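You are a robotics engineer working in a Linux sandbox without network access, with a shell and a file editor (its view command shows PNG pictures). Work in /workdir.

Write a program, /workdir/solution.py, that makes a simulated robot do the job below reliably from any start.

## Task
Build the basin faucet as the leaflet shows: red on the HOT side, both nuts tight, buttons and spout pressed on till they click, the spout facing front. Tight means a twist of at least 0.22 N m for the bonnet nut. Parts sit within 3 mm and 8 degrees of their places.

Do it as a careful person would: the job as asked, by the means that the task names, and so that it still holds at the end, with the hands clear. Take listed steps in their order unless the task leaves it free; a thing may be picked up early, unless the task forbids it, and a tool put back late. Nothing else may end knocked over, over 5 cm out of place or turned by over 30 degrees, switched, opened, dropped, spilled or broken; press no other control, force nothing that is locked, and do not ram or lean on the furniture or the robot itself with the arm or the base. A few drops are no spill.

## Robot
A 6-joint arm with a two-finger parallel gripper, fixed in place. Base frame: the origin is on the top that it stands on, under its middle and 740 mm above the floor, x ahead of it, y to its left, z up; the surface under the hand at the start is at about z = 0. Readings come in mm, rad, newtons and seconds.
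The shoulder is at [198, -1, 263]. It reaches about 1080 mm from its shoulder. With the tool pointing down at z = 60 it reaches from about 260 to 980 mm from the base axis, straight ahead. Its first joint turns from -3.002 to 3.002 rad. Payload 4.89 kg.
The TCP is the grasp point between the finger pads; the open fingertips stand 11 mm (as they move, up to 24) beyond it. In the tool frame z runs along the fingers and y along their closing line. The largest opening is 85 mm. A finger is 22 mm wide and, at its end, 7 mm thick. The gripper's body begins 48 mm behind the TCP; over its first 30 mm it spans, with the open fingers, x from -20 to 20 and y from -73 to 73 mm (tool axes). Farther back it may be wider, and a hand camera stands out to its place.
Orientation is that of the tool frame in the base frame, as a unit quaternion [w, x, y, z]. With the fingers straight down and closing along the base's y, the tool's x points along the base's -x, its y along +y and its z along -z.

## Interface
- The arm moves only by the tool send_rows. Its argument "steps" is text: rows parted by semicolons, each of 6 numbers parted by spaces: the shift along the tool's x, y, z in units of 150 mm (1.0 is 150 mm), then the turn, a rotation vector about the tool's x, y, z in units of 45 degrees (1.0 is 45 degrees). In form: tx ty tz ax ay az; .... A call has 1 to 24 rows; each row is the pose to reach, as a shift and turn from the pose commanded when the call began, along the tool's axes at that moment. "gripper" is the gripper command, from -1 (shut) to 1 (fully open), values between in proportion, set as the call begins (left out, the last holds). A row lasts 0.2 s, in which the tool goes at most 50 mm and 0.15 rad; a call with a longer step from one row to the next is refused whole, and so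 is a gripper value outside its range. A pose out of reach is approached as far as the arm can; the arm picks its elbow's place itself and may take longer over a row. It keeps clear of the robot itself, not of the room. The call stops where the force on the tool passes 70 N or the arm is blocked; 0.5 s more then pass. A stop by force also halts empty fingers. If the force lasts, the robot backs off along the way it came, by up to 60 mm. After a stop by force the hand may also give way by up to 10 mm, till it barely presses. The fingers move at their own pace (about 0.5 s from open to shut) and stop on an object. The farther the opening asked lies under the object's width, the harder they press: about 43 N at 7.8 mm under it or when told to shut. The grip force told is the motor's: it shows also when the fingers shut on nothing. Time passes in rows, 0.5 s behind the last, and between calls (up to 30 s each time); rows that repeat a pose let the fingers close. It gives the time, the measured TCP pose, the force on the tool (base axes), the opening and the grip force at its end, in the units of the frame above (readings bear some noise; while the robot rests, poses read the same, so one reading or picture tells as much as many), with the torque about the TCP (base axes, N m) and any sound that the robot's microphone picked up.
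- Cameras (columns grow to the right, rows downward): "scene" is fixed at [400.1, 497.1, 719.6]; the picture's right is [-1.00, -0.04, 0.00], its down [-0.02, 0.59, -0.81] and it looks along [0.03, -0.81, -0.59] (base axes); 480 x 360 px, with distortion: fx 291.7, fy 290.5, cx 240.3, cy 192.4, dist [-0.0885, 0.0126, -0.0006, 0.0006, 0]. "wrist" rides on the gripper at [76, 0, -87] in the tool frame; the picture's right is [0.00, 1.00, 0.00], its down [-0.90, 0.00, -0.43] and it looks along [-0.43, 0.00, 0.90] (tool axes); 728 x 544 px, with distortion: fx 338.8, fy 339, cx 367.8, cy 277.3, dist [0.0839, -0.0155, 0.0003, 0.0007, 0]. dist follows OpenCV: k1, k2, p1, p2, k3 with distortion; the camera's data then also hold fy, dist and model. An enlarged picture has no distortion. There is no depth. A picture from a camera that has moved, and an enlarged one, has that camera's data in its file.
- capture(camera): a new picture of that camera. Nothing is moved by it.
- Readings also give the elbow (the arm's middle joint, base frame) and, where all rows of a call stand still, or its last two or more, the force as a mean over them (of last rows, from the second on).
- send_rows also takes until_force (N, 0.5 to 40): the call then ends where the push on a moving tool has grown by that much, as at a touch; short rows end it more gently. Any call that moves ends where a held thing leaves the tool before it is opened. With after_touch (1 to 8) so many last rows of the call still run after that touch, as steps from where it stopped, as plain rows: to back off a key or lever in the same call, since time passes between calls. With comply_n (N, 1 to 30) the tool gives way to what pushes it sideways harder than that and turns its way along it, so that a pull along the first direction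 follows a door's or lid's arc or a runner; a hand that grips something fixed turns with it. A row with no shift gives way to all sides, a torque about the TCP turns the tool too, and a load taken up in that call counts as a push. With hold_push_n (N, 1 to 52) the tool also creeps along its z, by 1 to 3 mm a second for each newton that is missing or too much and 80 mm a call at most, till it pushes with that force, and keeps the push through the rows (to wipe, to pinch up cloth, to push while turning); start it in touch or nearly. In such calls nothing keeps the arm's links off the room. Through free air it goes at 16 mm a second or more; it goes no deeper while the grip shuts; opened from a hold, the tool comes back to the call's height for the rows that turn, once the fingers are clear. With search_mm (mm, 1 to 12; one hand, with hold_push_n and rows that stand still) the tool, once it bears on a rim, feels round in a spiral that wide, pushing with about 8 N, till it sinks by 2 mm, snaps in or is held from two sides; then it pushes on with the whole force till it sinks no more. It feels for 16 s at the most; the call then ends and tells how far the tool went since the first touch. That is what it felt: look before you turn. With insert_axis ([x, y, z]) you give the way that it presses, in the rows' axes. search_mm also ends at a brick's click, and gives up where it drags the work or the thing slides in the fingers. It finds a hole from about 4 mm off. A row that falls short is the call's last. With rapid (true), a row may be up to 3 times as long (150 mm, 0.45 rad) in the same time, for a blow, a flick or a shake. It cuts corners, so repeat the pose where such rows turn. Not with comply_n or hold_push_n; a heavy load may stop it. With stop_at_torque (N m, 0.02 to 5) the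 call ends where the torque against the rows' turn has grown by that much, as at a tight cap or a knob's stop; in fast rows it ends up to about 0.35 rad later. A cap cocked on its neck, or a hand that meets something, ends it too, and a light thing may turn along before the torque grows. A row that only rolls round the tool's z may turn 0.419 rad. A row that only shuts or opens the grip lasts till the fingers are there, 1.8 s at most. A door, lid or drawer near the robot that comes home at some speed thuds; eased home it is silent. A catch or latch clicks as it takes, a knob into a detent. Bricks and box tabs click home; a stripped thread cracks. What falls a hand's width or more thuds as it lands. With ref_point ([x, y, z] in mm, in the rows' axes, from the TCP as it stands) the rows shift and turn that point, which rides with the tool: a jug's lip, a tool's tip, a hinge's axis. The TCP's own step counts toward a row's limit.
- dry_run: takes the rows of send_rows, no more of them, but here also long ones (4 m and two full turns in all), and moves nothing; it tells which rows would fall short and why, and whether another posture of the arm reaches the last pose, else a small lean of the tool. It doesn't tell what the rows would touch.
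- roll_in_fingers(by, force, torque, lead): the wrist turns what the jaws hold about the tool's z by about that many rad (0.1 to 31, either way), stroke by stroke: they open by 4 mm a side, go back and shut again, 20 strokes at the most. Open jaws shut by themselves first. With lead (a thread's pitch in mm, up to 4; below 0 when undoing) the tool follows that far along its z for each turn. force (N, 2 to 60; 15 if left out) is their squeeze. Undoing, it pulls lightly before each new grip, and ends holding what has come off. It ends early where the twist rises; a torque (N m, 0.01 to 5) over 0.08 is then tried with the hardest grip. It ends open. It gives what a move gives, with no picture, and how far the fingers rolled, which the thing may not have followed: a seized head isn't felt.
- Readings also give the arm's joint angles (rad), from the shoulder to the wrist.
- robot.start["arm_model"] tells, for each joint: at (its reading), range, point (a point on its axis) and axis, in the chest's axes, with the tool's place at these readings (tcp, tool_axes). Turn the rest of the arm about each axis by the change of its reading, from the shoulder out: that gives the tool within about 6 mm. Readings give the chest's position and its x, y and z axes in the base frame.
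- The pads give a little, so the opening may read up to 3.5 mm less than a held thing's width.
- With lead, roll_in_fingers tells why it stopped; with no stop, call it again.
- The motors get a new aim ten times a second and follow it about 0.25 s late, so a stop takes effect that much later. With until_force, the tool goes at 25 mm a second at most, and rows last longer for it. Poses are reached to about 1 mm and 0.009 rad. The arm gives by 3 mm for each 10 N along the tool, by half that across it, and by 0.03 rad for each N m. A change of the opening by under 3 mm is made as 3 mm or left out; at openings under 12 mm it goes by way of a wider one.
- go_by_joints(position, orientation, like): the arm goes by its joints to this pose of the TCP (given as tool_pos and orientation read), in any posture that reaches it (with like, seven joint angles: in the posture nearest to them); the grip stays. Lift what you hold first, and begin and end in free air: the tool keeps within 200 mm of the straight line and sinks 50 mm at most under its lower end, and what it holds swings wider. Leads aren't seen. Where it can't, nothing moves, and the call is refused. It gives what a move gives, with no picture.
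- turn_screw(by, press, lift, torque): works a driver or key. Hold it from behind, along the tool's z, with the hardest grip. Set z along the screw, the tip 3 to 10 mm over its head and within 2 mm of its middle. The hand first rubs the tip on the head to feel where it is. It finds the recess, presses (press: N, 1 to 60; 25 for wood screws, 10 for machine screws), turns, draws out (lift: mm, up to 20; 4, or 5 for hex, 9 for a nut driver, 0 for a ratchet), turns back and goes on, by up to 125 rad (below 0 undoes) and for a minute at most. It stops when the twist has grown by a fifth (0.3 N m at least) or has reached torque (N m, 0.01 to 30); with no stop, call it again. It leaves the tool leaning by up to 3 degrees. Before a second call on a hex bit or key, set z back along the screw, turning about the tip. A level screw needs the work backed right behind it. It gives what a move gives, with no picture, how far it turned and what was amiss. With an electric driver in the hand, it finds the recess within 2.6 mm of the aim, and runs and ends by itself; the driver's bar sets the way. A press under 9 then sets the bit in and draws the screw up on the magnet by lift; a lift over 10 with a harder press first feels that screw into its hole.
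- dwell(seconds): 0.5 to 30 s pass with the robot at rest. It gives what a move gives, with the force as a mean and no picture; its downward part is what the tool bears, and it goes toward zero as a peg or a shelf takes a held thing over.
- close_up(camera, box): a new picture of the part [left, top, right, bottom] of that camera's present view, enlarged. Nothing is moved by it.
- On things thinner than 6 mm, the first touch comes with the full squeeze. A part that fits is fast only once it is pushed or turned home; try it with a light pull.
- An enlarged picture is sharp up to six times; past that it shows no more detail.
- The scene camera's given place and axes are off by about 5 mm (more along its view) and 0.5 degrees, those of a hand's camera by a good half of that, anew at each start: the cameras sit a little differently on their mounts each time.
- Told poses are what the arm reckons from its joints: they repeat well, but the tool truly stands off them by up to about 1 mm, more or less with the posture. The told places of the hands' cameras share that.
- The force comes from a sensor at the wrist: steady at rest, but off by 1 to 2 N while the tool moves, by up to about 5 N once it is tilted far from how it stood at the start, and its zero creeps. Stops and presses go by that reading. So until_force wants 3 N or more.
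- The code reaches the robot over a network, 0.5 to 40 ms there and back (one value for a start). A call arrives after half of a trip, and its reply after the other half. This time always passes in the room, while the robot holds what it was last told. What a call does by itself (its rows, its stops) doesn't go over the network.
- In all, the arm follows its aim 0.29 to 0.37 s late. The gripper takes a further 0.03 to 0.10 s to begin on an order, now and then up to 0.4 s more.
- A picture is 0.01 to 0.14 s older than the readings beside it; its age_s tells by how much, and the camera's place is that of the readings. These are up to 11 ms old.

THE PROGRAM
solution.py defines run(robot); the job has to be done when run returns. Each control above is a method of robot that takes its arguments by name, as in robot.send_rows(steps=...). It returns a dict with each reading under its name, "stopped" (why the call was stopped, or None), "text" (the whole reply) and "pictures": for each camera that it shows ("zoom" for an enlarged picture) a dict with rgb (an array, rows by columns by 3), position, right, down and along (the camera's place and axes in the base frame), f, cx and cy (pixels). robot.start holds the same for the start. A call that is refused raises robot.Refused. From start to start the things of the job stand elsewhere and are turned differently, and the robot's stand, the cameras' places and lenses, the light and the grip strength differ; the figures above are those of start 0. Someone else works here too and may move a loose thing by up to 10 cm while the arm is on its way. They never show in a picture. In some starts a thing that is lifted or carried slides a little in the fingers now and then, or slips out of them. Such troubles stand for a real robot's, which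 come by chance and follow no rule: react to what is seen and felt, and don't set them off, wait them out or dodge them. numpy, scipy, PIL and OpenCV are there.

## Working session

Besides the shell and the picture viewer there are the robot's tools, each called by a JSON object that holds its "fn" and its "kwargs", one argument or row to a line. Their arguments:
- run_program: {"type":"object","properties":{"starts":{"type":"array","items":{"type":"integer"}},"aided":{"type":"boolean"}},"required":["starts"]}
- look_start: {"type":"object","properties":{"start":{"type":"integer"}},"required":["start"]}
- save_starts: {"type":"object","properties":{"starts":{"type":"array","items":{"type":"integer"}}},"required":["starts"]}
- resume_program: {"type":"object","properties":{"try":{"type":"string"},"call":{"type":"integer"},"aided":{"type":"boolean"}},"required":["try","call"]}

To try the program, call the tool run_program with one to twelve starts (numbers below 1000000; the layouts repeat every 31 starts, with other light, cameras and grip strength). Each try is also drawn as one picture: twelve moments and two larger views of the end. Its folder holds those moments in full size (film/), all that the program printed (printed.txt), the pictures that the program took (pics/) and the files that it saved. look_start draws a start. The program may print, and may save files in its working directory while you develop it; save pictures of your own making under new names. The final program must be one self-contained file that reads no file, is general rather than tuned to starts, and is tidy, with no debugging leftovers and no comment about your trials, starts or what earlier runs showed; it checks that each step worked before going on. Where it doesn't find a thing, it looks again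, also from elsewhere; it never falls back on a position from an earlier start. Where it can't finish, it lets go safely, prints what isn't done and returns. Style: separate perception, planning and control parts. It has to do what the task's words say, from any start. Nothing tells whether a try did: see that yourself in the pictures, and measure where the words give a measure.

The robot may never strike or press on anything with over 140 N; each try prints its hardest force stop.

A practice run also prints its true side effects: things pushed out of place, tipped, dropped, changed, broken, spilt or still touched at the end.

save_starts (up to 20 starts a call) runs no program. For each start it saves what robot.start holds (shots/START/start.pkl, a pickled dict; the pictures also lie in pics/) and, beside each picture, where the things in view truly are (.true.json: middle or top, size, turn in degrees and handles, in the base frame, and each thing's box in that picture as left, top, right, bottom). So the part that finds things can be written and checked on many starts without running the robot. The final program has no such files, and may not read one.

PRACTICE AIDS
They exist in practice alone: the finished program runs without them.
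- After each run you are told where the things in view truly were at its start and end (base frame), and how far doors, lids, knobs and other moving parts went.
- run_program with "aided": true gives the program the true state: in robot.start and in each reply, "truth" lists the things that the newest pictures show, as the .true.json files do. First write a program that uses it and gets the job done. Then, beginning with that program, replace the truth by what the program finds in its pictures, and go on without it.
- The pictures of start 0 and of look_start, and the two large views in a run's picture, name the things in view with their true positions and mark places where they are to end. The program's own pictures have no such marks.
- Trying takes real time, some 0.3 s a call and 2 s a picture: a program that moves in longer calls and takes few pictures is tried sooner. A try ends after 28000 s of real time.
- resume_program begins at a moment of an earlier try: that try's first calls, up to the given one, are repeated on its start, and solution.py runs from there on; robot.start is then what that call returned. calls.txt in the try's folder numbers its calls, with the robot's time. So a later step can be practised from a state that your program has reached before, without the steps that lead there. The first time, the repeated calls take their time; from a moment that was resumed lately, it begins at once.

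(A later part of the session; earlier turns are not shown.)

```bash
cd /workdir && cat src/80_skills.py src/90_run.py
```

```text
# =====================================================================================================================
# Control: looking, taking and fitting
# =====================================================================================================================

HIGH = 360.0  # above everything on the bench
CALIBRATION_POSES = ((0, HIGH, 0.0), (0, 230, 0.0), (0, 230, 2.1), (0, 230, -2.1), (90, 300, -1.0))  # x, z, roll
SURVEY_SPOTS = ((250, -170), (-250, -170), (-250, 130), (250, 130))
SEARCH_SPOTS = ((0, 120), (-300, 280), (-430, 30), (-300, -100), (0, -80), (300, -100), (430, 30), (300, 280))
SEAL_GRIP = 22.8
TIGHT_TWIST, LEAST_TWIST = 0.3, 0.25  # N m
ATTEMPTS = 9
MOST_PRESS = 50.0
MOST_RISE, MOST_SKEW = 3.2, 0.07
CLICKS, SNAP_FITS = ("snap", "click"), ("red button", "blue button", "spout")


class Worker:
    """The robot at its bench, with what it knows and what it holds."""

    def __init__(self, robot):
        self.arm = Arm(robot)
        self.camera = Camera(robot, self.arm)
        self.kinematics = self.arm.kinematics
        self.bench, self.grasp = None, None
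        self.failed_grasps, self.been_to_seat, self.doubted = 0, False, np.eye(4)

    def planner(self, without=None):
        return Planner(self.bench, self.kinematics, self.arm.aim, without)

    def move(self, poses, opening=None):
        if not self.arm.follow(poses, opening):
            raise Setback(f"the arm stopped on its way ({self.arm.stopped})")

    def route_to(self, tool, opening=None):
        return self.planner().space.route(self.arm.aim, tool, max(round(self.arm.opening), opening or 0),
                                          self.grasp and self.grasp.load)

    def travel(self, tool, opening=None):
        self.move(self.route_to(tool, opening), opening)

    def look_from(self, tool, opening=None):
        """Goes to a viewpoint, or as near to it as the arm gets."""
        self.arm.follow(self.route_to(tool, opening), opening)

    def go_straight(self, tool, step=30.0):
        self.move(paced([self.arm.aim, tool], step, 0.12))

    def rise_clear(self):
        self.arm.line(self.kinematics.within_reach(shifted(self.arm.aim, (HIGH - self.arm.aim[2, 3]) * Z)))

    # ----- Looking -----------------------------------------------------------------------------------------------

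    def find_bench(self):
        """Finds the faucet's body and calibrates the hand camera on it."""
        arm, kinematics = self.arm, self.kinematics
        guesses = [pose[:3, 3] for pose in body_guesses([self.camera.scene])]
        start = heading(arm.pose[:3, 3] - kinematics.shoulder)
        ring = [kinematics.shoulder + 550 * level(start + swing) for swing in np.arange(0.4, 2.5, 0.5)]
        self.rise_clear()
        for place in guesses + ring:
            over = pointing_down((*place[:2], HIGH), heading(place - kinematics.shoulder))
            arm.follow(kinematics.sweep(arm.aim, kinematics.within_reach(over)), MOST_OPENING)
            body = find_body(self.camera.wide(), place)
            if body is not None and self.calibrate(body):
                return
        raise Setback("the faucet's body wasn't found")

    def calibrate(self, body):
        tools, views = [], []
        for x, z, roll in CALIBRATION_POSES:
            tool = self.kinematics.within_reach(self.kinematics.pose(carry(body, (x, 0, z)), -Z, roll))
            self.arm.follow(self.kinematics.sweep(self.arm.aim, tool))
            tools.append(self.arm.pose)
            views.append(self.camera.zoom(carry(body, 60 * Z), 90))
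        self.rise_clear()
        error, mount, body = adjust_camera(views, body)
        if error > 0.35:
            return False
        self.camera.mount, self.bench = mount, Bench(body)
        self.arm.adopt_offset(reading_offset(tools, views))
        return True

    def look_down(self, spot, facing, height=HIGH):
        """A wide view from above a spot, which like the heading is given in the body's frame."""
        tool = self.bench.body @ pointing_down((*spot, height), facing)
        self.look_from(self.kinematics.within_reach(tool), MOST_OPENING)
        return self.camera.wide()

    def survey(self):
        """Maps the bench."""
        bench, views = self.bench, []
        side = np.sign(carry(inverse(bench.body), self.arm.pose[:3, 3])[0]) or 1
        for facing in (np.pi / 2, np.pi / 4, 3 * np.pi / 4):
            views += [self.look_down((side * x, y), facing) for x, y in SURVEY_SPOTS]
            bench.leaflet = find_leaflet(views, bench.body)
            bench.update_rack(views, bench.body[:3, 3], 560)
            if bench.leaflet is not None and bench.rack is not None:
                break
        for view in views:
            bench.update(view, view.eye, 520)

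    def search(self, kind, near):
        """Looks for a part round a place, then all over the table, then on the faucet's body and on the rack."""
        bench = self.bench
        for tool in self.planner().viewpoints(Part("nut", rigid(near * [1, 1, 0])), 260)[:3]:
            self.look_from(tool, MOST_OPENING)
            bench.update(self.camera.wide(), near, 330)
            if bench.candidates(kind):
                return
        for facing, (x, y) in product((np.pi / 2, -np.pi / 2), SEARCH_SPOTS):
            view = self.look_down((x, y - 40 * np.sin(facing)), facing, 320)
            if kind in RACKED:
                bench.update_rack([view], view.eye, 350)
            bench.update(view, view.eye, 450)
            if bench.candidates(kind):
                return
        for stand in (pose for pose in (bench.body, bench.rack) if pose is not None):
            for tool in self.planner().viewpoints(Part("nut", stand), 230)[:4]:
                self.look_from(tool, MOST_OPENING)
                bench.update_tops(self.camera.zoom(carry(stand, 30 * Z), 125), kind)
            if bench.candidates(kind):
                return
        bench.passed_over.clear()
        if not bench.candidates(kind):
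            raise Setback(f"no {kind} was found")

    def close_view(self, part):
        return self.camera.zoom(part.middle, part.shape.radius + 12)

    def sight(self, expected):
        """Goes over a loose part and measures it; None if it isn't there."""
        bench, kind = self.bench, expected.kind
        first, *others = self.planner(expected).viewpoints(expected, 75 if expected in bench.racked() else 125)[:3]
        self.look_from(first, 60)
        wide = self.camera.wide()
        if expected in bench.racked():
            bench.update_rack([wide], expected.middle, 300)
        bench.update(wide, expected.middle, 220)
        part = min(bench.candidates(kind), key=lambda other: gap(other.pose, expected.pose), default=None)
        if part is None or gap(part.pose, expected.pose) > 50:
            return None
        views = [self.close_view(part)]
        seen = way_up(views[0], pinpoint(views[0], part))
        if kind in (*RACKED, "seal") or part.lean > 0.1 or seen.score < 0.7 or self.failed_grasps:
            for tool in others:
                self.look_from(tool)
                views.append(self.close_view(part))
            seen = fit_freely(views, seen if kind == "handle" else part)
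            if seen.score < 0.38 and others and kind not in RACKED:
                propped = fit_propped(views, seen)
                seen = propped if propped.score > 0.45 and bench.fitted_at(propped) is None else seen
        if seen.score < 0.25:
            bench.forget(part)
            return None
        part.pose = seen.pose
        return part

    def find(self, kind):
        near = self.arm.pose[:3, 3]
        for _ in range(6):
            if not self.bench.candidates(kind):
                self.search(kind, near)
            expected = self.bench.candidates(kind)[0]
            part, near = self.sight(expected), expected.middle
            if part is not None:
                return part
        raise Setback(f"no {kind} was seen clearly")

    def views_of_seat(self, seat, most_rise):
        """Close views of a seat and of so much above it from one side after another, first from where the hand is."""
        pose, planner = seat.poses(self.bench.body, most_rise / 2)[0], self.planner()
        expected, here = Part(seat.kind, pose), self.arm.pose
        tools = planner.viewpoints(expected, 60)[:4]
        if gap(here, pose) < 30 and planner.space.hidden(expected, carry(here, CAMERA_AT)) < 0.4:
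            tools = [None] + [tool for tool in tools if angle_between(tool[:3, 0], here[:3, 0]) > 0.5]
        for tool in tools:
            if tool is not None:
                self.look_from(tool, 60)
            yield self.camera.zoom(expected.middle, expected.shape.radius + most_rise / 2 + 8)

    def inspect(self, seat, most_rise=8):
        """The part that stands on a seat or up to so far above it, if there is one. Unless it is clearly down, it is
        looked at from more sides, and the slender rod is felt for."""
        stances, views = seat.stances(self.bench.body), []
        for view in self.views_of_seat(seat, most_rise):
            views.append(view)
            part = (rod_in_guide(views, stances[0], most_rise) if seat.kind == "rod"
                    else part_on_axis(views, seat.kind, stances, most_rise))
            if part.score > 0.45 and self.is_down(part, seat) and (len(views) > 2 or seat.kind != "rod"):
                return part
        if seat.kind == "rod":
            return self.feel_for(part, seat)
        return part if part.score > 0.3 else None

    def feel_for(self, part, seat):
        """The part at the height at which the shut fingertips meet its top, if they do."""
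        part = Part(part.kind, shifted(part.pose, -self.rise(part, seat) * Z))
        tool = self.reach_down(carry(part.pose, part.shape.top * Z), 0, 35)
        self.arm.line(shifted(tool, -5 * Z), 2.5, until_force=5)
        rise = self.arm.pose[2, 3] - tool[2, 3]
        self.go_straight(shifted(tool, 45 * Z), 10)
        return Part(part.kind, shifted(part.pose, rise * Z)) if rise > -MOST_RISE else None

    def rise(self, part, seat):
        return carry(inverse(self.bench.body), part.pose[:3, 3])[2] - seat.at[2]

    def is_down(self, part, seat):
        """Whether a part is as far down as it goes before it is screwed or pressed on."""
        return part is not None and self.rise(part, seat) < MOST_RISE + (0 if seat.kind == "seal" else seat.rest)

    def is_home(self, part, seat):
        return part is not None and self.rise(part, seat) < MOST_RISE

    # ----- Taking and carrying -----------------------------------------------------------------------------------

    def take(self, part, seat):
        """Grips a part and lifts it. Each failure brings another grasp to the fore, and several another part."""
        arm, grasps = self.arm, self.planner(part).grasps(part, seat)
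        first = self.failed_grasps % max(1, len(grasps))
        self.failed_grasps += 1
        if self.failed_grasps > 3:
            self.bench.passed_over.append(part)
        for grasp in grasps[first:] + grasps[:first]:
            tool = grasp.tool_for(part.pose)
            way = self.route_to(standoff(tool, part), grasp.opening)
            if arm.can_follow([*way, tool]):
                break
        else:
            part.score /= 2
            if part in self.bench.loose and part not in self.bench.racked():
                self.drag_clear(part)
            raise Setback(f"there was no room to take the {part.kind}")
        self.move(way, grasp.opening)
        seen = self.last_look(part)
        tool = grasp.tool_for(seen.pose)
        outer = standoff(tool, seen)
        self.go_straight(outer)
        if not arm.line(tool, 5, until_force=6) and separation(arm.pose, tool) > 2.5:
            self.go_straight(outer)
            raise Setback(f"the fingers met something on their way to the {part.kind}")
        width = arm.pinch(SEAL_GRIP) if part.kind == "seal" else arm.grip(0)
        if abs(width + 0.5 - grasp.width) > 3.5:
            arm.grip(grasp.opening)
            self.go_straight(outer)
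            raise Setback(f"the fingers closed to {width:.0f} mm and missed the {part.kind}")
        self.bench.forget(part)
        self.bench.passed_over.clear()
        self.grasp = replace(grasp, load=Part(part.kind, inverse(arm.pose) @ seen.pose), closed_to=width)
        self.failed_grasps = 0
        self.check_load(3.5)
        lifted = shifted(arm.aim, 32 * (seen.pose[:3, 2] if seen.lean < 0.2 else Z))
        self.go_straight(outer if depth_under_plate(seen) else lifted, 12)

    def last_look(self, part):
        """The part as it is seen from just before it. If that look fails twice at one place, the earlier ones count."""
        seen = pinpoint(self.close_view(part), part)
        if seen.score > 0.25 and gap(seen.pose, part.pose) < 4:
            return seen
        if gap(self.doubted, part.pose) < 3:
            return part
        self.doubted = part.pose
        raise Setback(f"the {part.kind} is no longer where it was")

    def drag_clear(self, part):
        """Draws a hemmed-in part a little way towards the open with the shut fingertips."""
        arm = self.arm
        tool, way = self.planner(part).drag(part)
        self.travel(shifted(tool, 30 * Z), 0)
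        if not arm.line(shifted(tool, -6 * Z), 2.5, until_force=4) and gap(arm.pose, tool) < 4:
            arm.push([shifted(arm.aim, reach * way) for reach in np.linspace(0, DRAG, 16)], 5)
        self.go_straight(shifted(arm.aim, 50 * Z), 10)

    def held(self):
        return Part(self.grasp.load.kind, self.arm.pose @ self.grasp.load.pose)

    def check_load(self, leeway=1.8):
        """Looks how the held part sits in the hand and tells whether that is as before. A part that has slid will be
        set down and taken anew, but for one that can't stand on the table."""
        grasp, expected, tool, opening = self.grasp, self.held(), self.arm.pose, self.arm.opening
        if opening < 1.5:
            self.grasp = None
            raise Setback(f"the {expected.kind} slipped out of the fingers")
        view, tall = self.close_view(expected), expected.kind in RACKED
        seen, slid = fit_in_hand(view, expected, tool), fit_slipped(view, expected, tool)
        steady = (abs(opening - grasp.closed_to) < 0.9 and seen.score > 0.33
                  and np.linalg.norm(seen.middle - expected.middle) < leeway + tall
                  and (slid.score < seen.score + 0.25 or np.linalg.norm(slid.middle - expected.middle) < 4))
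        if not steady:
            grasp.can_fit, grasp.closed_to = tall and slid.score > 0.4, opening
            seen = slid if slid.score > 0.4 else Part(seen.kind, shifted(expected.pose, -SAG / 2 * Z))
        grasp.load = Part(seen.kind, inverse(tool) @ seen.pose)
        return steady

    def bring(self, seat):
        """Carries the held part to over its seat, or over a free spot if it has to be taken anew."""
        near = self.held().middle
        for _ in range(4):
            placing = self.planner().placing(self.grasp, seat, near)
            if placing is None:
                break
            hover = shifted(placing.pose, (seat.hover - placing.pose[2, 3] if placing.on_seat else 30) * Z)
            self.been_to_seat |= placing.on_seat
            self.travel(self.grasp.tool_for(hover))
            if not placing.on_seat or self.check_load():
                self.go_straight(self.grasp.tool_for(hover))
                return placing
            self.go_straight(shifted(self.arm.aim, SAG * Z))
        raise Setback(f"no way was found to set the {seat.kind} down")

    def set_down(self, placing):
        """Lowers the held part onto the table and lets go of it."""
        self.lower(placing.pose, 4, SAG)
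        self.bench.loose.append(Part(self.release(placing.opening).kind, placing.pose, LEAST_SCORE))

    # ----- Fitting -----------------------------------------------------------------------------------------------

    def height_over(self, pose):
        return self.held().pose[2, 3] - pose[2, 3]

    def lower(self, pose, push, beyond=3.5):
        """Lowers the held part to a pose and a little beyond, or till it bears with this force."""
        self.arm.shift(-(self.height_over(pose) + beyond) * Z, 4, until_force=push)

    def insert(self, seat, pose):
        """Lowers the held part onto its seat, feeling for the way in where it catches."""
        arm, slack = self.arm, max(2.5, 0.7 * seat.mouth - 1)
        if seat.kind == "seal":
            return self.lower(pose, 12, 0)
        self.lower(pose, 5)
        for reach in (0, 2, 3, 4):
            if abs(arm.opening - self.grasp.closed_to) > 1.5:
                raise Setback(f"the {seat.kind} slid in the fingers")
            height = self.height_over(pose)
            if height < 2.5 or reach and height < slack or arm.heard(*CLICKS):
                return
            if reach and seat.kind in RACKED and height > seat.mouth + 4:
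                self.allow_for_sag(height - seat.mouth)
                raise Setback(f"the {seat.kind} hangs {height - seat.mouth:.0f} mm lower than it was taken")
            if reach:
                arm.push([arm.aim] * 3, 12, search_mm=reach)
            self.lower(pose, 12 if reach else 7)
        if self.height_over(pose) > slack:
            self.grasp.can_fit = seat.kind in RACKED
            raise Setback(f"the {seat.kind} stuck {self.height_over(pose):.0f} mm above its seat")

    def allow_for_sag(self, sag):
        """Takes in that the held part has been felt to hang so much lower than it was thought to."""
        held = self.held()
        self.grasp.load = Part(held.kind, inverse(self.arm.pose) @ shifted(held.pose, -sag * Z))

    def lean_rod(self, pose):
        """Sets the rod against one side of its guide, where it stays upright instead of tipping across."""
        off_axis = (carry(self.held().pose, KNOB.middle) - pose[:3, 3]) * [1, 1, 0]
        self.go_straight(shifted(self.arm.aim, 3 * Z))
        self.go_straight(shifted(self.arm.aim, 4 * self.arm.aim[:3, 1] - off_axis))
        self.arm.shift(-6 * Z, 3, until_force=5)

    def press(self, travel):
        """Pushes down, harder each time, till something clicks."""
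        deepest = self.arm.aim[2, 3] - travel
        for push in (12, 20, 30, 40):
            if not self.arm.heard(*CLICKS):
                self.arm.shift((deepest - 0.4 * push - self.arm.aim[2, 3]) * Z, 2.5, until_force=push)
        if not self.arm.heard(*CLICKS):
            self.arm.push([self.arm.aim] * 15, MOST_PRESS)

    def release(self, opening):
        part, self.grasp = self.held(), None
        self.arm.grip(opening)
        self.go_straight(standoff(self.arm.aim, part))
        return part

    def reach_down(self, point, opening, height, without=None):
        """Brings the fingertips to so high over a point and returns the pose that has them at it."""
        tool = self.planner(without).fingertips_at(point, opening)
        self.travel(shifted(tool, height * Z), opening)
        return tool

    def press_button(self, button):
        """Presses a button home with the tips of the shut fingers."""
        tool = self.reach_down(carry(button.pose, (button.shape.top + 5) * Z), 0, 15, button)
        self.go_straight(tool)
        self.press(10)
        self.go_straight(shifted(tool, 25 * Z))

    def rub_seal_on(self):
        """Circles the shut fingertips on the spigot's end, which works a seal that has caught there over it."""
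        arm = self.arm
        tool = self.reach_down(carry(self.bench.body, (*SPIGOT_AT, SPIGOT_TOP + 2)), 0, 25)
        arm.line(tool, 2.5, until_force=5)
        middle = arm.aim
        arm.push([shifted(middle, 3 * level(step * np.pi / 4)) for step in range(22)] + [middle] * 2, 10)
        self.go_straight(shifted(tool, 35 * Z), 10)

    def push_seal_down(self, seat):
        """Runs the fingertips down both sides of the spigot."""
        tool = self.reach_down(carry(self.bench.body, seat.at + SHAPES["seal"].top * Z), 19, 35)
        self.arm.line(tool, 3, until_force=8)
        self.go_straight(shifted(tool, 45 * Z), 10)

    def tighten(self, nut):
        """Runs a nut down its thread stroke by stroke and pulls it tight."""
        arm, (band,) = self.arm, BANDS["nut"]
        middle, opening = carry(nut.pose, band.spot), band.width + 11
        start, stroke = self.planner(nut).stroke(middle, fingertip(band.width) - band.depth, opening)
        turned, twist, whole_way = 0.0, 0.0, 2 * np.pi * THREAD_LENGTH / THREAD_PITCH
        self.travel(shifted(start, 45 * Z), opening)
        arm.line(start, 5, until_force=6)
        while twist < LEAST_TWIST and turned < 2 * whole_way:
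            arm.swing(middle, -swung(start, arm.aim))
            self.go_straight(shifted(start, -THREAD_LENGTH * min(1, turned / whole_way) * Z))
            idle = arm.twist_about(middle)
            if abs(arm.grip(band.width - 3) + 0.5 - band.width) > 2:
                arm.grip(opening)
                break
            ran_freely = arm.swing(middle, stroke - 0.15, stop_at_torque=0.15)
            if not ran_freely or turned > whole_way:
                twist = self.pull_tight(middle, stroke + 0.05 - swung(start, arm.aim), idle)
            turned += max(0.3, swung(start, arm.aim))
            arm.grip(opening)
        self.go_straight(shifted(arm.aim, 60 * Z))
        if twist < LEAST_TWIST:
            raise Setback("the nut didn't come tight")

    def pull_tight(self, middle, most_angle, idle):
        """Turns the nut in small steps with a firm grip and returns its twist, beyond the sensor's idle reading."""
        arm, start, twists = self.arm, self.arm.aim, [0.0]
        arm.grip(0)
        while twists[-1] < TIGHT_TWIST and swung(start, arm.aim) < most_angle:
            arm.swing(middle, 0.01 if twists[-1] > 0.12 else 0.02)
            twists.append(arm.twist_about(middle) - idle)
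            if len(twists) > 9 and max(twists[-4:]) < max(twists[:-4]) + 0.02:
                break
        return twists[-1]

    def skew(self, handle):
        return wrap(heading(handle.pose[:3, 0]) - heading(self.bench.body[:3, 0]), np.pi / 2)

    def square_up(self, handle):
        """Turns a fitted handle till its arms are square to the body."""
        arm, grasps = self.arm, self.planner(self.bench.fitted_at(handle)).ways_to_take(handle, 0.0)
        if not grasps:
            raise Setback("there is no room to turn the handle")
        tool = grasps[0].tool_for(handle.pose)
        self.travel(shifted(tool, 50 * Z), grasps[0].opening)
        arm.line(tool, 5, until_force=6)
        arm.grip(grasps[0].width - 3)
        arm.swing(handle.middle, self.skew(handle), stop_at_torque=0.3)
        arm.grip(grasps[0].opening)
        self.go_straight(shifted(arm.aim, 50 * Z))

    def put_on(self, seat, part):
        """Takes a part to its seat, by way of the table if it has to be gripped anew."""
        for _ in range(6):
            if self.grasp is None:
                self.take(part or self.find(seat.kind), seat)
            placing, part = self.bring(seat), None
            if placing.on_seat:
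                break
            self.set_down(placing)
        else:
            raise Setback(f"the {seat.kind} couldn't be taken in a way to fit it")
        self.insert(seat, placing.pose)
        if seat.kind == "spout":
            self.press(22)
        elif seat.kind == "rod":
            self.lean_rod(placing.pose)
        self.release(placing.opening)

    def make_fast(self, seat):
        """Sees to it that the part on a seat is home, tight or clicked in."""
        part = self.inspect(seat)
        if seat.kind == "seal":
            for remedy in (self.rub_seal_on, partial(self.push_seal_down, seat)) * 2:
                if not self.is_home(part, seat):
                    remedy()
                    part = self.inspect(seat)
        if not self.is_down(part, seat):
            raise Setback(f"the {seat.kind} isn't down on its seat")
        if seat.kind == "nut":
            self.tighten(part)
            part = self.inspect(seat)
        elif "button" in seat.kind and not self.arm.heard(*CLICKS):
            self.press_button(part)
            part = self.inspect(seat)
        elif seat.kind == "handle" and abs(self.skew(part)) > MOST_SKEW:
            self.square_up(part)
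            part = self.inspect(seat)
        if not self.is_home(part, seat) or seat.kind == "handle" and abs(self.skew(part)) > MOST_SKEW:
            raise Setback(f"the {seat.kind} isn't home")
        if seat.kind in SNAP_FITS and not self.arm.heard(*CLICKS):
            raise Setback(f"the {seat.kind} didn't click")

    def build_in(self, seat):
        """Does one step of the leaflet. After a setback it goes on from what it then finds."""
        self.arm.sounds.clear()
        self.failed_grasps, self.been_to_seat = 0, False
        for attempt in range(ATTEMPTS):
            try:
                if attempt:
                    self.recover()
                there = self.inspect(seat, 30) if self.been_to_seat and self.grasp is None else None
                if not self.is_down(there, seat) and (there is None or seat.kind != "seal"):
                    self.put_on(seat, there)
                self.make_fast(seat)
                self.bench.fitted.append(Part(seat.kind, seat.poses(self.bench.body)[0]))
                return
            except (Setback, self.arm.robot.Refused) as setback:
                print(f"{seat.name}: {setback}")
        raise Setback(f"the {seat.name} failed {ATTEMPTS} times")

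    def recover(self):
        """Gets the hand clear after a setback, and finds out whether it still holds its part."""
        arm = self.arm
        if arm.opening < 1.5 or "left the tool" in (arm.stopped or ""):
            self.grasp = None
        arm.line(self.kinematics.within_reach(shifted(arm.aim, 40 * Z)), 10)
        if self.grasp is not None:
            self.check_load()

    def check_handles(self):
        """Squares up any handle that the later work has turned."""
        for seat in LEAFLET_STEPS:
            part = self.inspect(seat) if seat.kind == "handle" else None
            if part is not None and abs(self.skew(part)) > MOST_SKEW:
                self.square_up(part)

    def let_go(self):
        """Sets down what the hand still holds and takes the hand clear of the work."""
        self.recover()
        placing = self.grasp and self.planner().on_table(self.grasp, self.held().middle)
        if placing:
            self.travel(self.grasp.tool_for(shifted(placing.pose, 30 * Z)))
            self.set_down(placing)
        self.rise_clear()


# =====================================================================================================================
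# The job
# =====================================================================================================================


def run(robot):
    worker, to_do = Worker(robot), list(LEAFLET_STEPS)
    try:
        worker.find_bench()
        worker.survey()
        while to_do:
            worker.build_in(to_do[0])
            to_do.pop(0)
        worker.check_handles()
    except (Setback, robot.Refused) as trouble:
        print(f"Giving up: {trouble}.")
    try:
        worker.let_go()
    except (Setback, robot.Refused) as trouble:
        print(f"The hand couldn't be taken clear: {trouble}.")
    print("Not done: " + ", ".join(seat.name for seat in to_do) + "." if to_do else "The faucet is built.")
```

```bash
cd /workdir && cat dev/lg.py dev/tr.sh dev/dbg.py dev/mk.sh dev/x_fault.py dev/x_resume.py dev/plan_all.py; W=200 dev/tr.sh 039_start133 545 580
```

```text
from vis import *
def load(run): return pickle.load(open(f'/workdir/runs/{run}/log.pkl','rb'))
def view_of(e):
    p=dict(e['pic']); p['rgb']=cv2.imdecode(e['jpg'],1)
    v=View.of(p); v.pose=v.pose@e['mount']; v.learn_table_colour(e['table'])
    for box in hand_boxes(round(e['opening']))[:FINGER_BOXES]: v.cover(carry(e['tool'],box_corners(box)),0.5 if p.get('dist') is None else 2)
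    return v
def bench_of(e):
    b=e['bench']; B=Bench(b['body']); B.rack=b['rack']; B.leaflet=b['leaflet']
    B.loose=[Part(*p) for p in b['loose']]; B.fitted=[Part(*p) for p in b['fitted']]; return B
def entry(L,n): return next(e for e in L if e['n']==n)
def calls(run,word):
    return [int(l.split()[0][1:]) for l in open(f'/workdir/runs/{run}/trace.txt') if word in l]
#!/bin/bash
# tr.sh run from to [pattern]
awk -v a=$2 -v b=$3 '{n=substr($1,2)+0; if(n>=a&&n<=b)print}' /workdir/runs/$1/trace.txt | grep -E "${4:-.}" | sed -e "s/the commanded pose is now the measured one//; s/the torque grew by the amount asked/TORQUE/; s/'until_force'/uf/; s/'gripper'/g/; s/   */ /g" | cut -c1-${W:-210}


# ---------------- development trace ----------------
import pickle as _pk, time as _time, traceback as _tb
np.set_printoptions(suppress=True, linewidth=220, precision=2)
_LOG=[]; _F=open('trace.txt','w'); _S={'t':0,'n':0,'w':None,'truth':[]}
def _p(*a): print(f"[{_S['n']} {_S['t']:.0f}s]",*a,file=_F,flush=True)
def _b(p):
    w=_S['w']
    return (carry(inverse(w.bench.body),p) if w and w.bench else np.array(p)).round(1)
def _d(x):
    if isinstance(x,Part): return f"{x.kind}@{_b(x.pose[:3,3])} lean{np.degrees(x.lean):.1f} q{x.score:.2f}"
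    if isinstance(x,Grasp): return f"Grasp(c{x.cost:.1f} o{x.opening:.0f} w{x.width} fit{int(x.can_fit)} tilt{np.degrees(np.pi-x.load.lean):.0f} {x.load.pose[:3,3]})"
    if isinstance(x,Placing): return f"Placing(c{x.cost:.1f} o{x.opening:.0f} seat{int(x.on_seat)} {_b(x.pose[:3,3])})"
    if isinstance(x,Seat): return x.name
    if isinstance(x,(list,tuple)): return '['+', '.join(map(_d,x[:3]))+']'
    if isinstance(x,(float,np.floating)): return f"{x:.2f}"
    if isinstance(x,np.ndarray): return str(x.round(2)) if x.size<7 else ''
    return '' if isinstance(x,(View,Worker,Planner,Bench,Shape)) else str(x)
def _wrap(owner,name,args=True,keep=False):
    f=owner[name] if isinstance(owner,dict) else getattr(owner,name)
    def g(*a,**k):
        t=_time.process_time(); r=f(*a,**k); t=_time.process_time()-t
        _p(name,' '.join(s for s in map(_d,a) if s) if args else '','->',_d(r),f'({t:.1f}s)' if t>1.5 else '')
        return r
    if isinstance(owner,dict): owner[name]=g
    else: setattr(owner,name,g)
for _n in ('pinpoint','fit_freely','fit_in_hand','fit_slipped','part_on_axis','part_on_rack','reading_offset'): _wrap(globals(),_n,False)
_wrap(Planner,'grasps'); _wrap(Planner,'stroke'); _wrap(Worker,'bring'); _wrap(Worker,'check_load'); _wrap(Worker,'rub_seal_on'); _wrap(Worker,'square_up'); _wrap(Worker,'skew'); _wrap(Worker,'set_down'); _wrap(Worker,'pull_tight'); _wrap(Worker,'search'); _wrap(Worker,'build_in'); _wrap(Worker,'inspect'); _wrap(Arm,'pinch'); _wrap(Worker,'push_seal_down'); _wrap(Worker,'drag_clear'); _wrap(Planner,'drag'); _wrap(globals(),'fit_propped',False)
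_up=Bench.update
def _update(self,view,middle,radius):
    _up(self,view,middle,radius); _p('bench',', '.join(f"{p.kind[:7]}{_b(p.middle)[:2].round().astype(int)}{p.score:.2f}"+(f" L{np.degrees(p.lean):.0f}" if p.lean>0.1 else '') for p in self.loose if np.linalg.norm((p.middle-middle)[:2])<radius))
Bench.update=_update
_ut=Bench.update_tops
def _updt(self,view,kind):
    _ut(self,view,kind); _p('tops',_d(self.candidates(kind)))
Bench.update_tops=_updt
_ac=adjust_camera
def adjust_camera(v,b):
    r=_ac(v,b); _p('calib',round(r[0],3),r[1][:3,3],turn_of(r[1])*1000,r[2][:3,3],turn_of(r[2])*1000); return r
_si=Setback.__init__
def _sinit(self,*a): _si(self,*a); _p('SETBACK',*a)
Setback.__init__=_sinit
_wi=Worker.__init__
def _winit(self,r): _S['w']=self; _wi(self,r)
Worker.__init__=_winit
class _Robot:
    def __init__(s,r): s.r=r; s.start=r.start; s.Refused=r.Refused
    def __getattr__(s,name):
        f=getattr(s.r,name)
        def g(**k):
            r=f(**k); _S['n']+=1; _S['t']=r.get('time',_S['t']); w=_S['w']
            if r.get('truth'): _S['truth']=r['truth']
            if name in('capture','close_up'):
                pic=r['pictures']['wrist' if name=='capture' else 'zoom']
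                _LOG.append(dict(n=_S['n'],pic={k:v for k,v in pic.items() if k!='rgb'},jpg=cv2.imencode('.png',pic['rgb'])[1],tool=w.arm.pose,opening=w.arm.opening,mount=w.camera.mount,table=w.camera.table_colour,truth=r.get('truth'),load=w.grasp and (w.grasp.load.kind,w.grasp.load.pose),
                    bench=w.bench and dict(body=w.bench.body,rack=w.bench.rack,leaflet=w.bench.leaflet,loose=[(p.kind,p.pose,p.score) for p in w.bench.loose],fitted=[(p.kind,p.pose) for p in w.bench.fitted])))
                if w.bench and r.get('truth'):
                    near=[t for t in r['truth'] if np.hypot(*(np.array(t['centre'])-w.arm.pose[:3,3])[:2])<25]
                    if near: _p('   truth',[(t['name'][-6:],tuple(_b(t['centre'])[:2].tolist()),t['foot_top_z'][0],t['tilt'],t['yaw']) for t in near[-3:]])
                    odd=[t for t in r['truth'] if name=='capture' and t['tilt']>5 and t['name']!='leaflet']
                    if odd: _p('   odd',[(t['name'][-6:],tuple(_b(t['centre'])[:2].tolist()),t['foot_top_z'],t['tilt'],t['yaw']) for t in odd])
            elif name=='dry_run':
                if r.get('would fall short'): _p('  dry',r['would fall short'][-140:])
            else:
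                o={a:b for a,b in k.items() if a not in('steps','insert_axis')}
                extra=[l for l in r['text'].split('\n') if l.split(':')[0] not in ('time','tool_pos','orientation','wrist_force','moment','width','gripper_force','joint angles','elbow','chest position','chest axes','mean force',"joints allow a turn about the tool's z of")]
                extra=' | '.join(extra).replace("the force on the tool changed by as much as was asked; the commanded pose now lies on the row's line, as far along as the tool got",'touch')
                n=k.get('steps','').count(';')+1
                if extra or set(o)-{'gripper'} or n<=2:
                    _p('  ',name[:4],n,{a:round(b,2) for a,b in o.items()} or '',_b(np.array(r['tool_pos'])+w.arm.offset),'j6',r['joint angles'][6],'F',r['wrist_force'],'Mz',r['moment'][2],'w',r['width'],'g',r['gripper_force'],extra[:260])
            return r
        return g
_run=run
def run(robot):
    try: _run(_Robot(robot))
    except Exception: _p(_tb.format_exc()); print(_tb.format_exc()[-500:])
    finally: _pk.dump(_LOG,open('log.pkl','wb')); _F.close()
#!/bin/bash
# usage: mk.sh [extra file]  -> builds lib (dev/sol.py) and solution.py
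cd /workdir; cat src/[0-8]*.py > dev/sol.py; [ -f src/90_run.py ] && cat src/90_run.py >> dev/sol.py
cp dev/sol.py solution.py
for f in "$@"; do cat $f >> solution.py; done
python3 -c "import ast;ast.parse(open('/workdir/solution.py').read())"

# ---- fault injection: FAULTS = {step index: [faults]}
import random as _rnd
_PLAN={'cur':[]}
_mv=Worker.travel
def _travel(self,tool,opening=None):
    arm=self.arm
    if self.grasp and _PLAN['cur'] and self.grasp.can_fit:
        f=_PLAN['cur'].pop(0)
        if f=='drop' or isinstance(f,tuple):
            way=self.route_to(tool,opening); k=max(2,int(len(way)*(f[0] if isinstance(f,tuple) else _R.uniform(0.15,0.85))))
            arm.rows(way[:min(k,24)],None)
            arm.rows(paced([arm.aim,way[min(min(k,24)+2,len(way)-1)]],30,0.13),self.grasp.closed_to+14)
            _p('INJECT drop',_b(self.held().pose[:3,3]))
            arm.rows([arm.aim]*4); arm.grip(0); arm.stopped='the held thing left the tool'
            raise Setback('(injected)')
        if f:
            _p('INJECT slide',f)
            self.grasp.load=Part(self.grasp.load.kind,inverse(arm.pose)@shifted(self.held().pose,f*Z))
    _mv(self,tool,opening)
Worker.travel=_travel
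def _run(robot):
    global _R
    _R=_rnd.Random(int(abs(robot.start['tool_pos'][0])*10)+SEED)
    w=Worker(robot); w.find_bench(); w.survey()
    for i,seat in enumerate(LEAFLET_STEPS):
        if i not in FAULTS: continue
        _PLAN['cur']=list(FAULTS[i])
        try: w.build_in(seat)
        except Setback as e:
            print('FAILED',e)
            break
    w.let_go()

def _run(robot):
    """RUN, N (a picture call of that run), STEPS"""
    e=next(e for e in _pk.load(open(f'/workdir/runs/{RUN}/log.pkl','rb')) if e['n']==N)
    now={k:v for k,v in robot.start.items() if k not in('pictures','arm_model')}
    robot.start=_pk.load(open(f"/workdir/shots/{RUN.split('start')[1]}/start.pkl",'rb'))
    w=Worker(robot); arm=w.arm
    r=robot.dwell(seconds=0.5); arm.note(r); arm.aim=arm.pose; arm.adopt_offset(e['tool'][:3,3]-arm.pose[:3,3]); _p('offset',arm.offset)
    w.camera.mount=e['mount']; w.camera.table_colour=e['table']
    b=e['bench']; B=w.bench=Bench(b['body']); B.rack=b['rack']; B.leaflet=b['leaflet']
    B.loose=[Part(*p) for p in b['loose']]; B.fitted=[Part(*p) for p in b['fitted']]
    try:
        for i in STEPS: w.build_in(LEAFLET_STEPS[i])
    except Setback as e: print('FAILED',e)
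    w.let_go()
from vis import *
Ls=pickle.load(open('layouts.pkl','rb'))
NAMES={'valve cartridge':'red cartridge','trim cover':'cover','cross handle':'handle','spout seal':'seal','bonnet nut':'nut','index button':'red button'}
for k in map(int,sys.argv[1:]):
    B,T=Ls[k]; st=pickle.load(open(f'/workdir/shots/{k}/start.pkl','rb')); kin=Kinematics(st); b=Bench(B); tool=toolpose(st); t0=time.time()
    for t in T:
        if t['name'] in NAMES: b.loose.append(Part(NAMES[t['name']],rigid((*t['centre'][:2],0),np.radians(t['yaw'])*Z)))
    out=[]
    for seat in LEAFLET_STEPS[:11]:
        kind=seat.kind.replace('blue','red'); c=b.candidates(kind)
        if c:
            part=c[0]; seat2=replace(seat,kind=kind)
            gs=Planner(b,kin,tool,part).grasps(part,seat2); b.forget(part)
            if not gs: out.append(f'{seat.name[:12]} NONE {part.middle[:2]}')
            else:
                g=gs[0]; pl=Planner(b,kin,tool).placing(g,seat2,part.middle); tilt=np.degrees(np.pi-g.load.lean)
                if tilt>1 or g.cost>8 or not pl.on_seat: out.append(f"{seat.kind}:t{tilt:.0f},c{g.cost:.0f},o{g.opening-g.width:.0f}{'' if pl.on_seat else ',TABLE'}")
        if seat.kind=='nut':
            try:
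                s,a=Planner(b,kin,tool).stroke(carry(B,np.add(seat.at,11.5*Z)),fingertip(36)-5,47); lean=np.degrees(angle_between(s[:3,2],-Z))
                if lean>1 or a<2.3: out.append(f'stroke {a:.1f} lean{lean:.0f}')
            except Setback as e: out.append(str(e))
        b.fitted.append(Part(seat.kind,seat.poses(B)[0]))
    print(k,f'{time.time()-t0:.0f}s',' | '.join(out),flush=True)
[545 938s] truth [('tridge', (50.6, 0.9), 38.0, 0, 66.0), ('et nut', (50.6, 0.9), 57.0, 0, 152.0)]
[545 938s] part_on_axis -> cover@[52.4 -0.1 55.7] lean0.2 q0.11 
[545 938s] inspect cover on the COLD side 30 -> None (1.8s)
[547 940s] truth [('tridge', (50.6, 0.9), 38.0, 0, 66.0), ('et nut', (50.6, 0.9), 57.0, 0, 152.0)]
[547 940s] bench handle[-10 178]0.81, handle[261 191]0.79, blue bu[173 156]0.79, red but[196 13]0.75, seal[ -59 -133]0.65, cover[ 39 -205]0.46, spout[-179 137]0.03, rod[-242 112]0.03
[547 940s] search cover [ 496.27 -258.84 159.4 ] -> None 
[549 945s] truth [(' cover', (37.4, -203.2), 0.0, 0, -19.0)]
[549 945s] bench seal[ -59 -133]0.80, cover[ 40 -204]0.66
[550 945s] truth [(' cover', (37.4, -203.2), 0.0, 0, -19.0)]
[550 945s] pinpoint -> cover@[ 39.4 -203.4 0.1] lean0.0 q0.83 
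[550 945s] grasps cover@[ 39.4 -203.4 0.1] lean0.0 q0.66 cover on the COLD side -> [Grasp(c1.5 o63 w45 fit1 tilt0 [ 0. 0. 25.9]), Grasp(c1.5 o63 w45 fit1 tilt0 [ 0. 0. 25.9]), Grasp(c1.5 o63 w45 fit1 
[553 948s] truth [(' cover', (37.4, -203.2), 0.0, 0, -19.0)]
[553 948s] pinpoint -> cover@[ 38.9 -203.5 0.1] lean0.0 q0.87 
[554 949s] send 2 [ 39.6 -203.1 84. ] j6 1.674 F [-0.1, 0.4, 0.1] Mz 0.02 w 62.6 g 0.1 
[555 952s] send 13 {uf: 6} [ 39.3 -202.9 25.9] j6 1.674 F [-0.1, 0.4, 0.5] Mz 0.0 w 62.6 g 0.0 
[556 954s] send 1 {g: -1.0} [ 39.3 -202.9 26. ] j6 1.674 F [0.2, 0.2, 0.6] Mz 0.0 w 43.8 g 41.4 
[557 954s] truth [(' cover', (37.4, -204.2), 0.0, 1, -17.0)]
[557 954s] fit_in_hand -> cover@[ 38.5 -203.7 0.1] lean0.2 q0.69 
[557 954s] fit_slipped -> cover@[ 38.5 -203.6 -0.1] lean0.3 q0.70 
[557 954s] check_load 3.50 -> True 
[560 959s] truth [('tridge', (50.6, 0.9), 38.0, 0, 66.0), (' cover', (50.6, -0.0), 145.0, 1, -62.0), ('et nut', (50.6, 0.9), 57.0, 0, 152.0)]
[560 959s] fit_in_hand -> cover@[ 52.5 0.3 145.4] lean0.2 q0.29 
[560 959s] fit_slipped -> cover@[ 54.1 0.8 143.5] lean5.6 q0.34 
[560 959s] check_load -> False 
[561 961s] send 2 [ 53.6 -0.1 193.2] j6 2.077 F [-0.4, 0.7, -1.4] Mz 0.0 w 43.8 g 41.4 
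[563 967s] send 2 [ 41.1 -239.5 67.2] j6 2.007 F [0.5, 0.0, -0.5] Mz 0.01 w 43.8 g 41.0 
[563 967s] bring cover on the COLD side -> Placing(c10.0 o63 seat0 [ 40. -240. 0.]) (1.5s)
[564 970s] send 15 {uf: 4} [ 40.9 -239.7 26.2] j6 2.007 F [0.7, 0.6, 1.0] Mz 0.01 w 43.8 g 40.9 stopped in row 13: touch
[565 971s] send 1 {g: 0.48} [ 41. -239.7 26.2] j6 2.007 F [0.5, 0.7, 0.1] Mz 0.01 w 63.7 g 0.0 
[566 972s] set_down Placing(c10.0 o63 seat0 [ 40. -240. 0.]) -> None 
[568 974s] truth [(' cover', (38.6, -240.2), 0.0, 0, -31.0)]
[568 974s] bench seal[ -59 -133]0.81, cover[ 41 -241]0.61
[569 974s] truth [(' cover', (38.6, -240.2), 0.0, 0, -31.0)]
[569 974s] pinpoint -> cover@[ 40.7 -240.2 0.2] lean0.0 q0.80 
[569 974s] grasps cover@[ 40.7 -240.2 0.2] lean0.0 q0.61 cover on the COLD side -> [Grasp(c1.4 o63 w45 fit1 tilt0 [ 0. -0. 25.9]), Grasp(c1.4 o63 w45 fit1 tilt0 [ 0. 0. 25.9]), Grasp(c1.4 o63 w45 fit1
[572 977s] truth [(' cover', (38.6, -240.2), 0.0, 0, -31.0)]
[572 977s] pinpoint -> cover@[ 40.4 -240.3 0.2] lean0.0 q0.82 
[573 978s] send 2 [ 41. -240.2 83.3] j6 2.009 F [0.9, 0.5, 0.2] Mz 0.02 w 63.7 g 0.1 
[574 981s] send 13 {uf: 6} [ 40.6 -240.6 26.5] j6 2.009 F [0.3, 0.8, -0.1] Mz 0.02 w 63.7 g 0.0 
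[575 983s] send 1 {g: -1.0} [ 40.6 -240.6 26.6] j6 2.009 F [0.6, 0.2, 0.4] Mz 0.01 w 43.8 g 42.0 
[576 983s] truth [(' cover', (39.6, -240.2), 0.0, 0, -31.0)]
[576 983s] fit_in_hand -> cover@[ 40.6 -240.3 0.1] lean0.2 q0.59 
[576 983s] fit_slipped -> cover@[ 41.1 -239.7 -2.3] lean1.7 q0.61 
[576 983s] check_load 3.50 -> True 
[579 988s] truth [('tridge', (50.6, 0.9), 38.0, 0, 66.0), (' cover', (50.6, -0.0), 145.0, 0, -61.0), ('et nut', (50.6, 0.9), 57.0, 0, 152.0)]
[579 988s] fit_in_hand -> cover@[ 51.9 0.6 144.6] lean0.2 q0.31 
[579 988s] fit_slipped -> cover@[ 53.6 1.1 143.6] lean8.7 q0.34 
[579 988s] check_load -> False 
[580 990s] send 2 [ 51.9 -0.1 193.2] j6 2.077 F [0.5, 0.3, -0.6] Mz 0.0 w 43.8 g 41.2 
```

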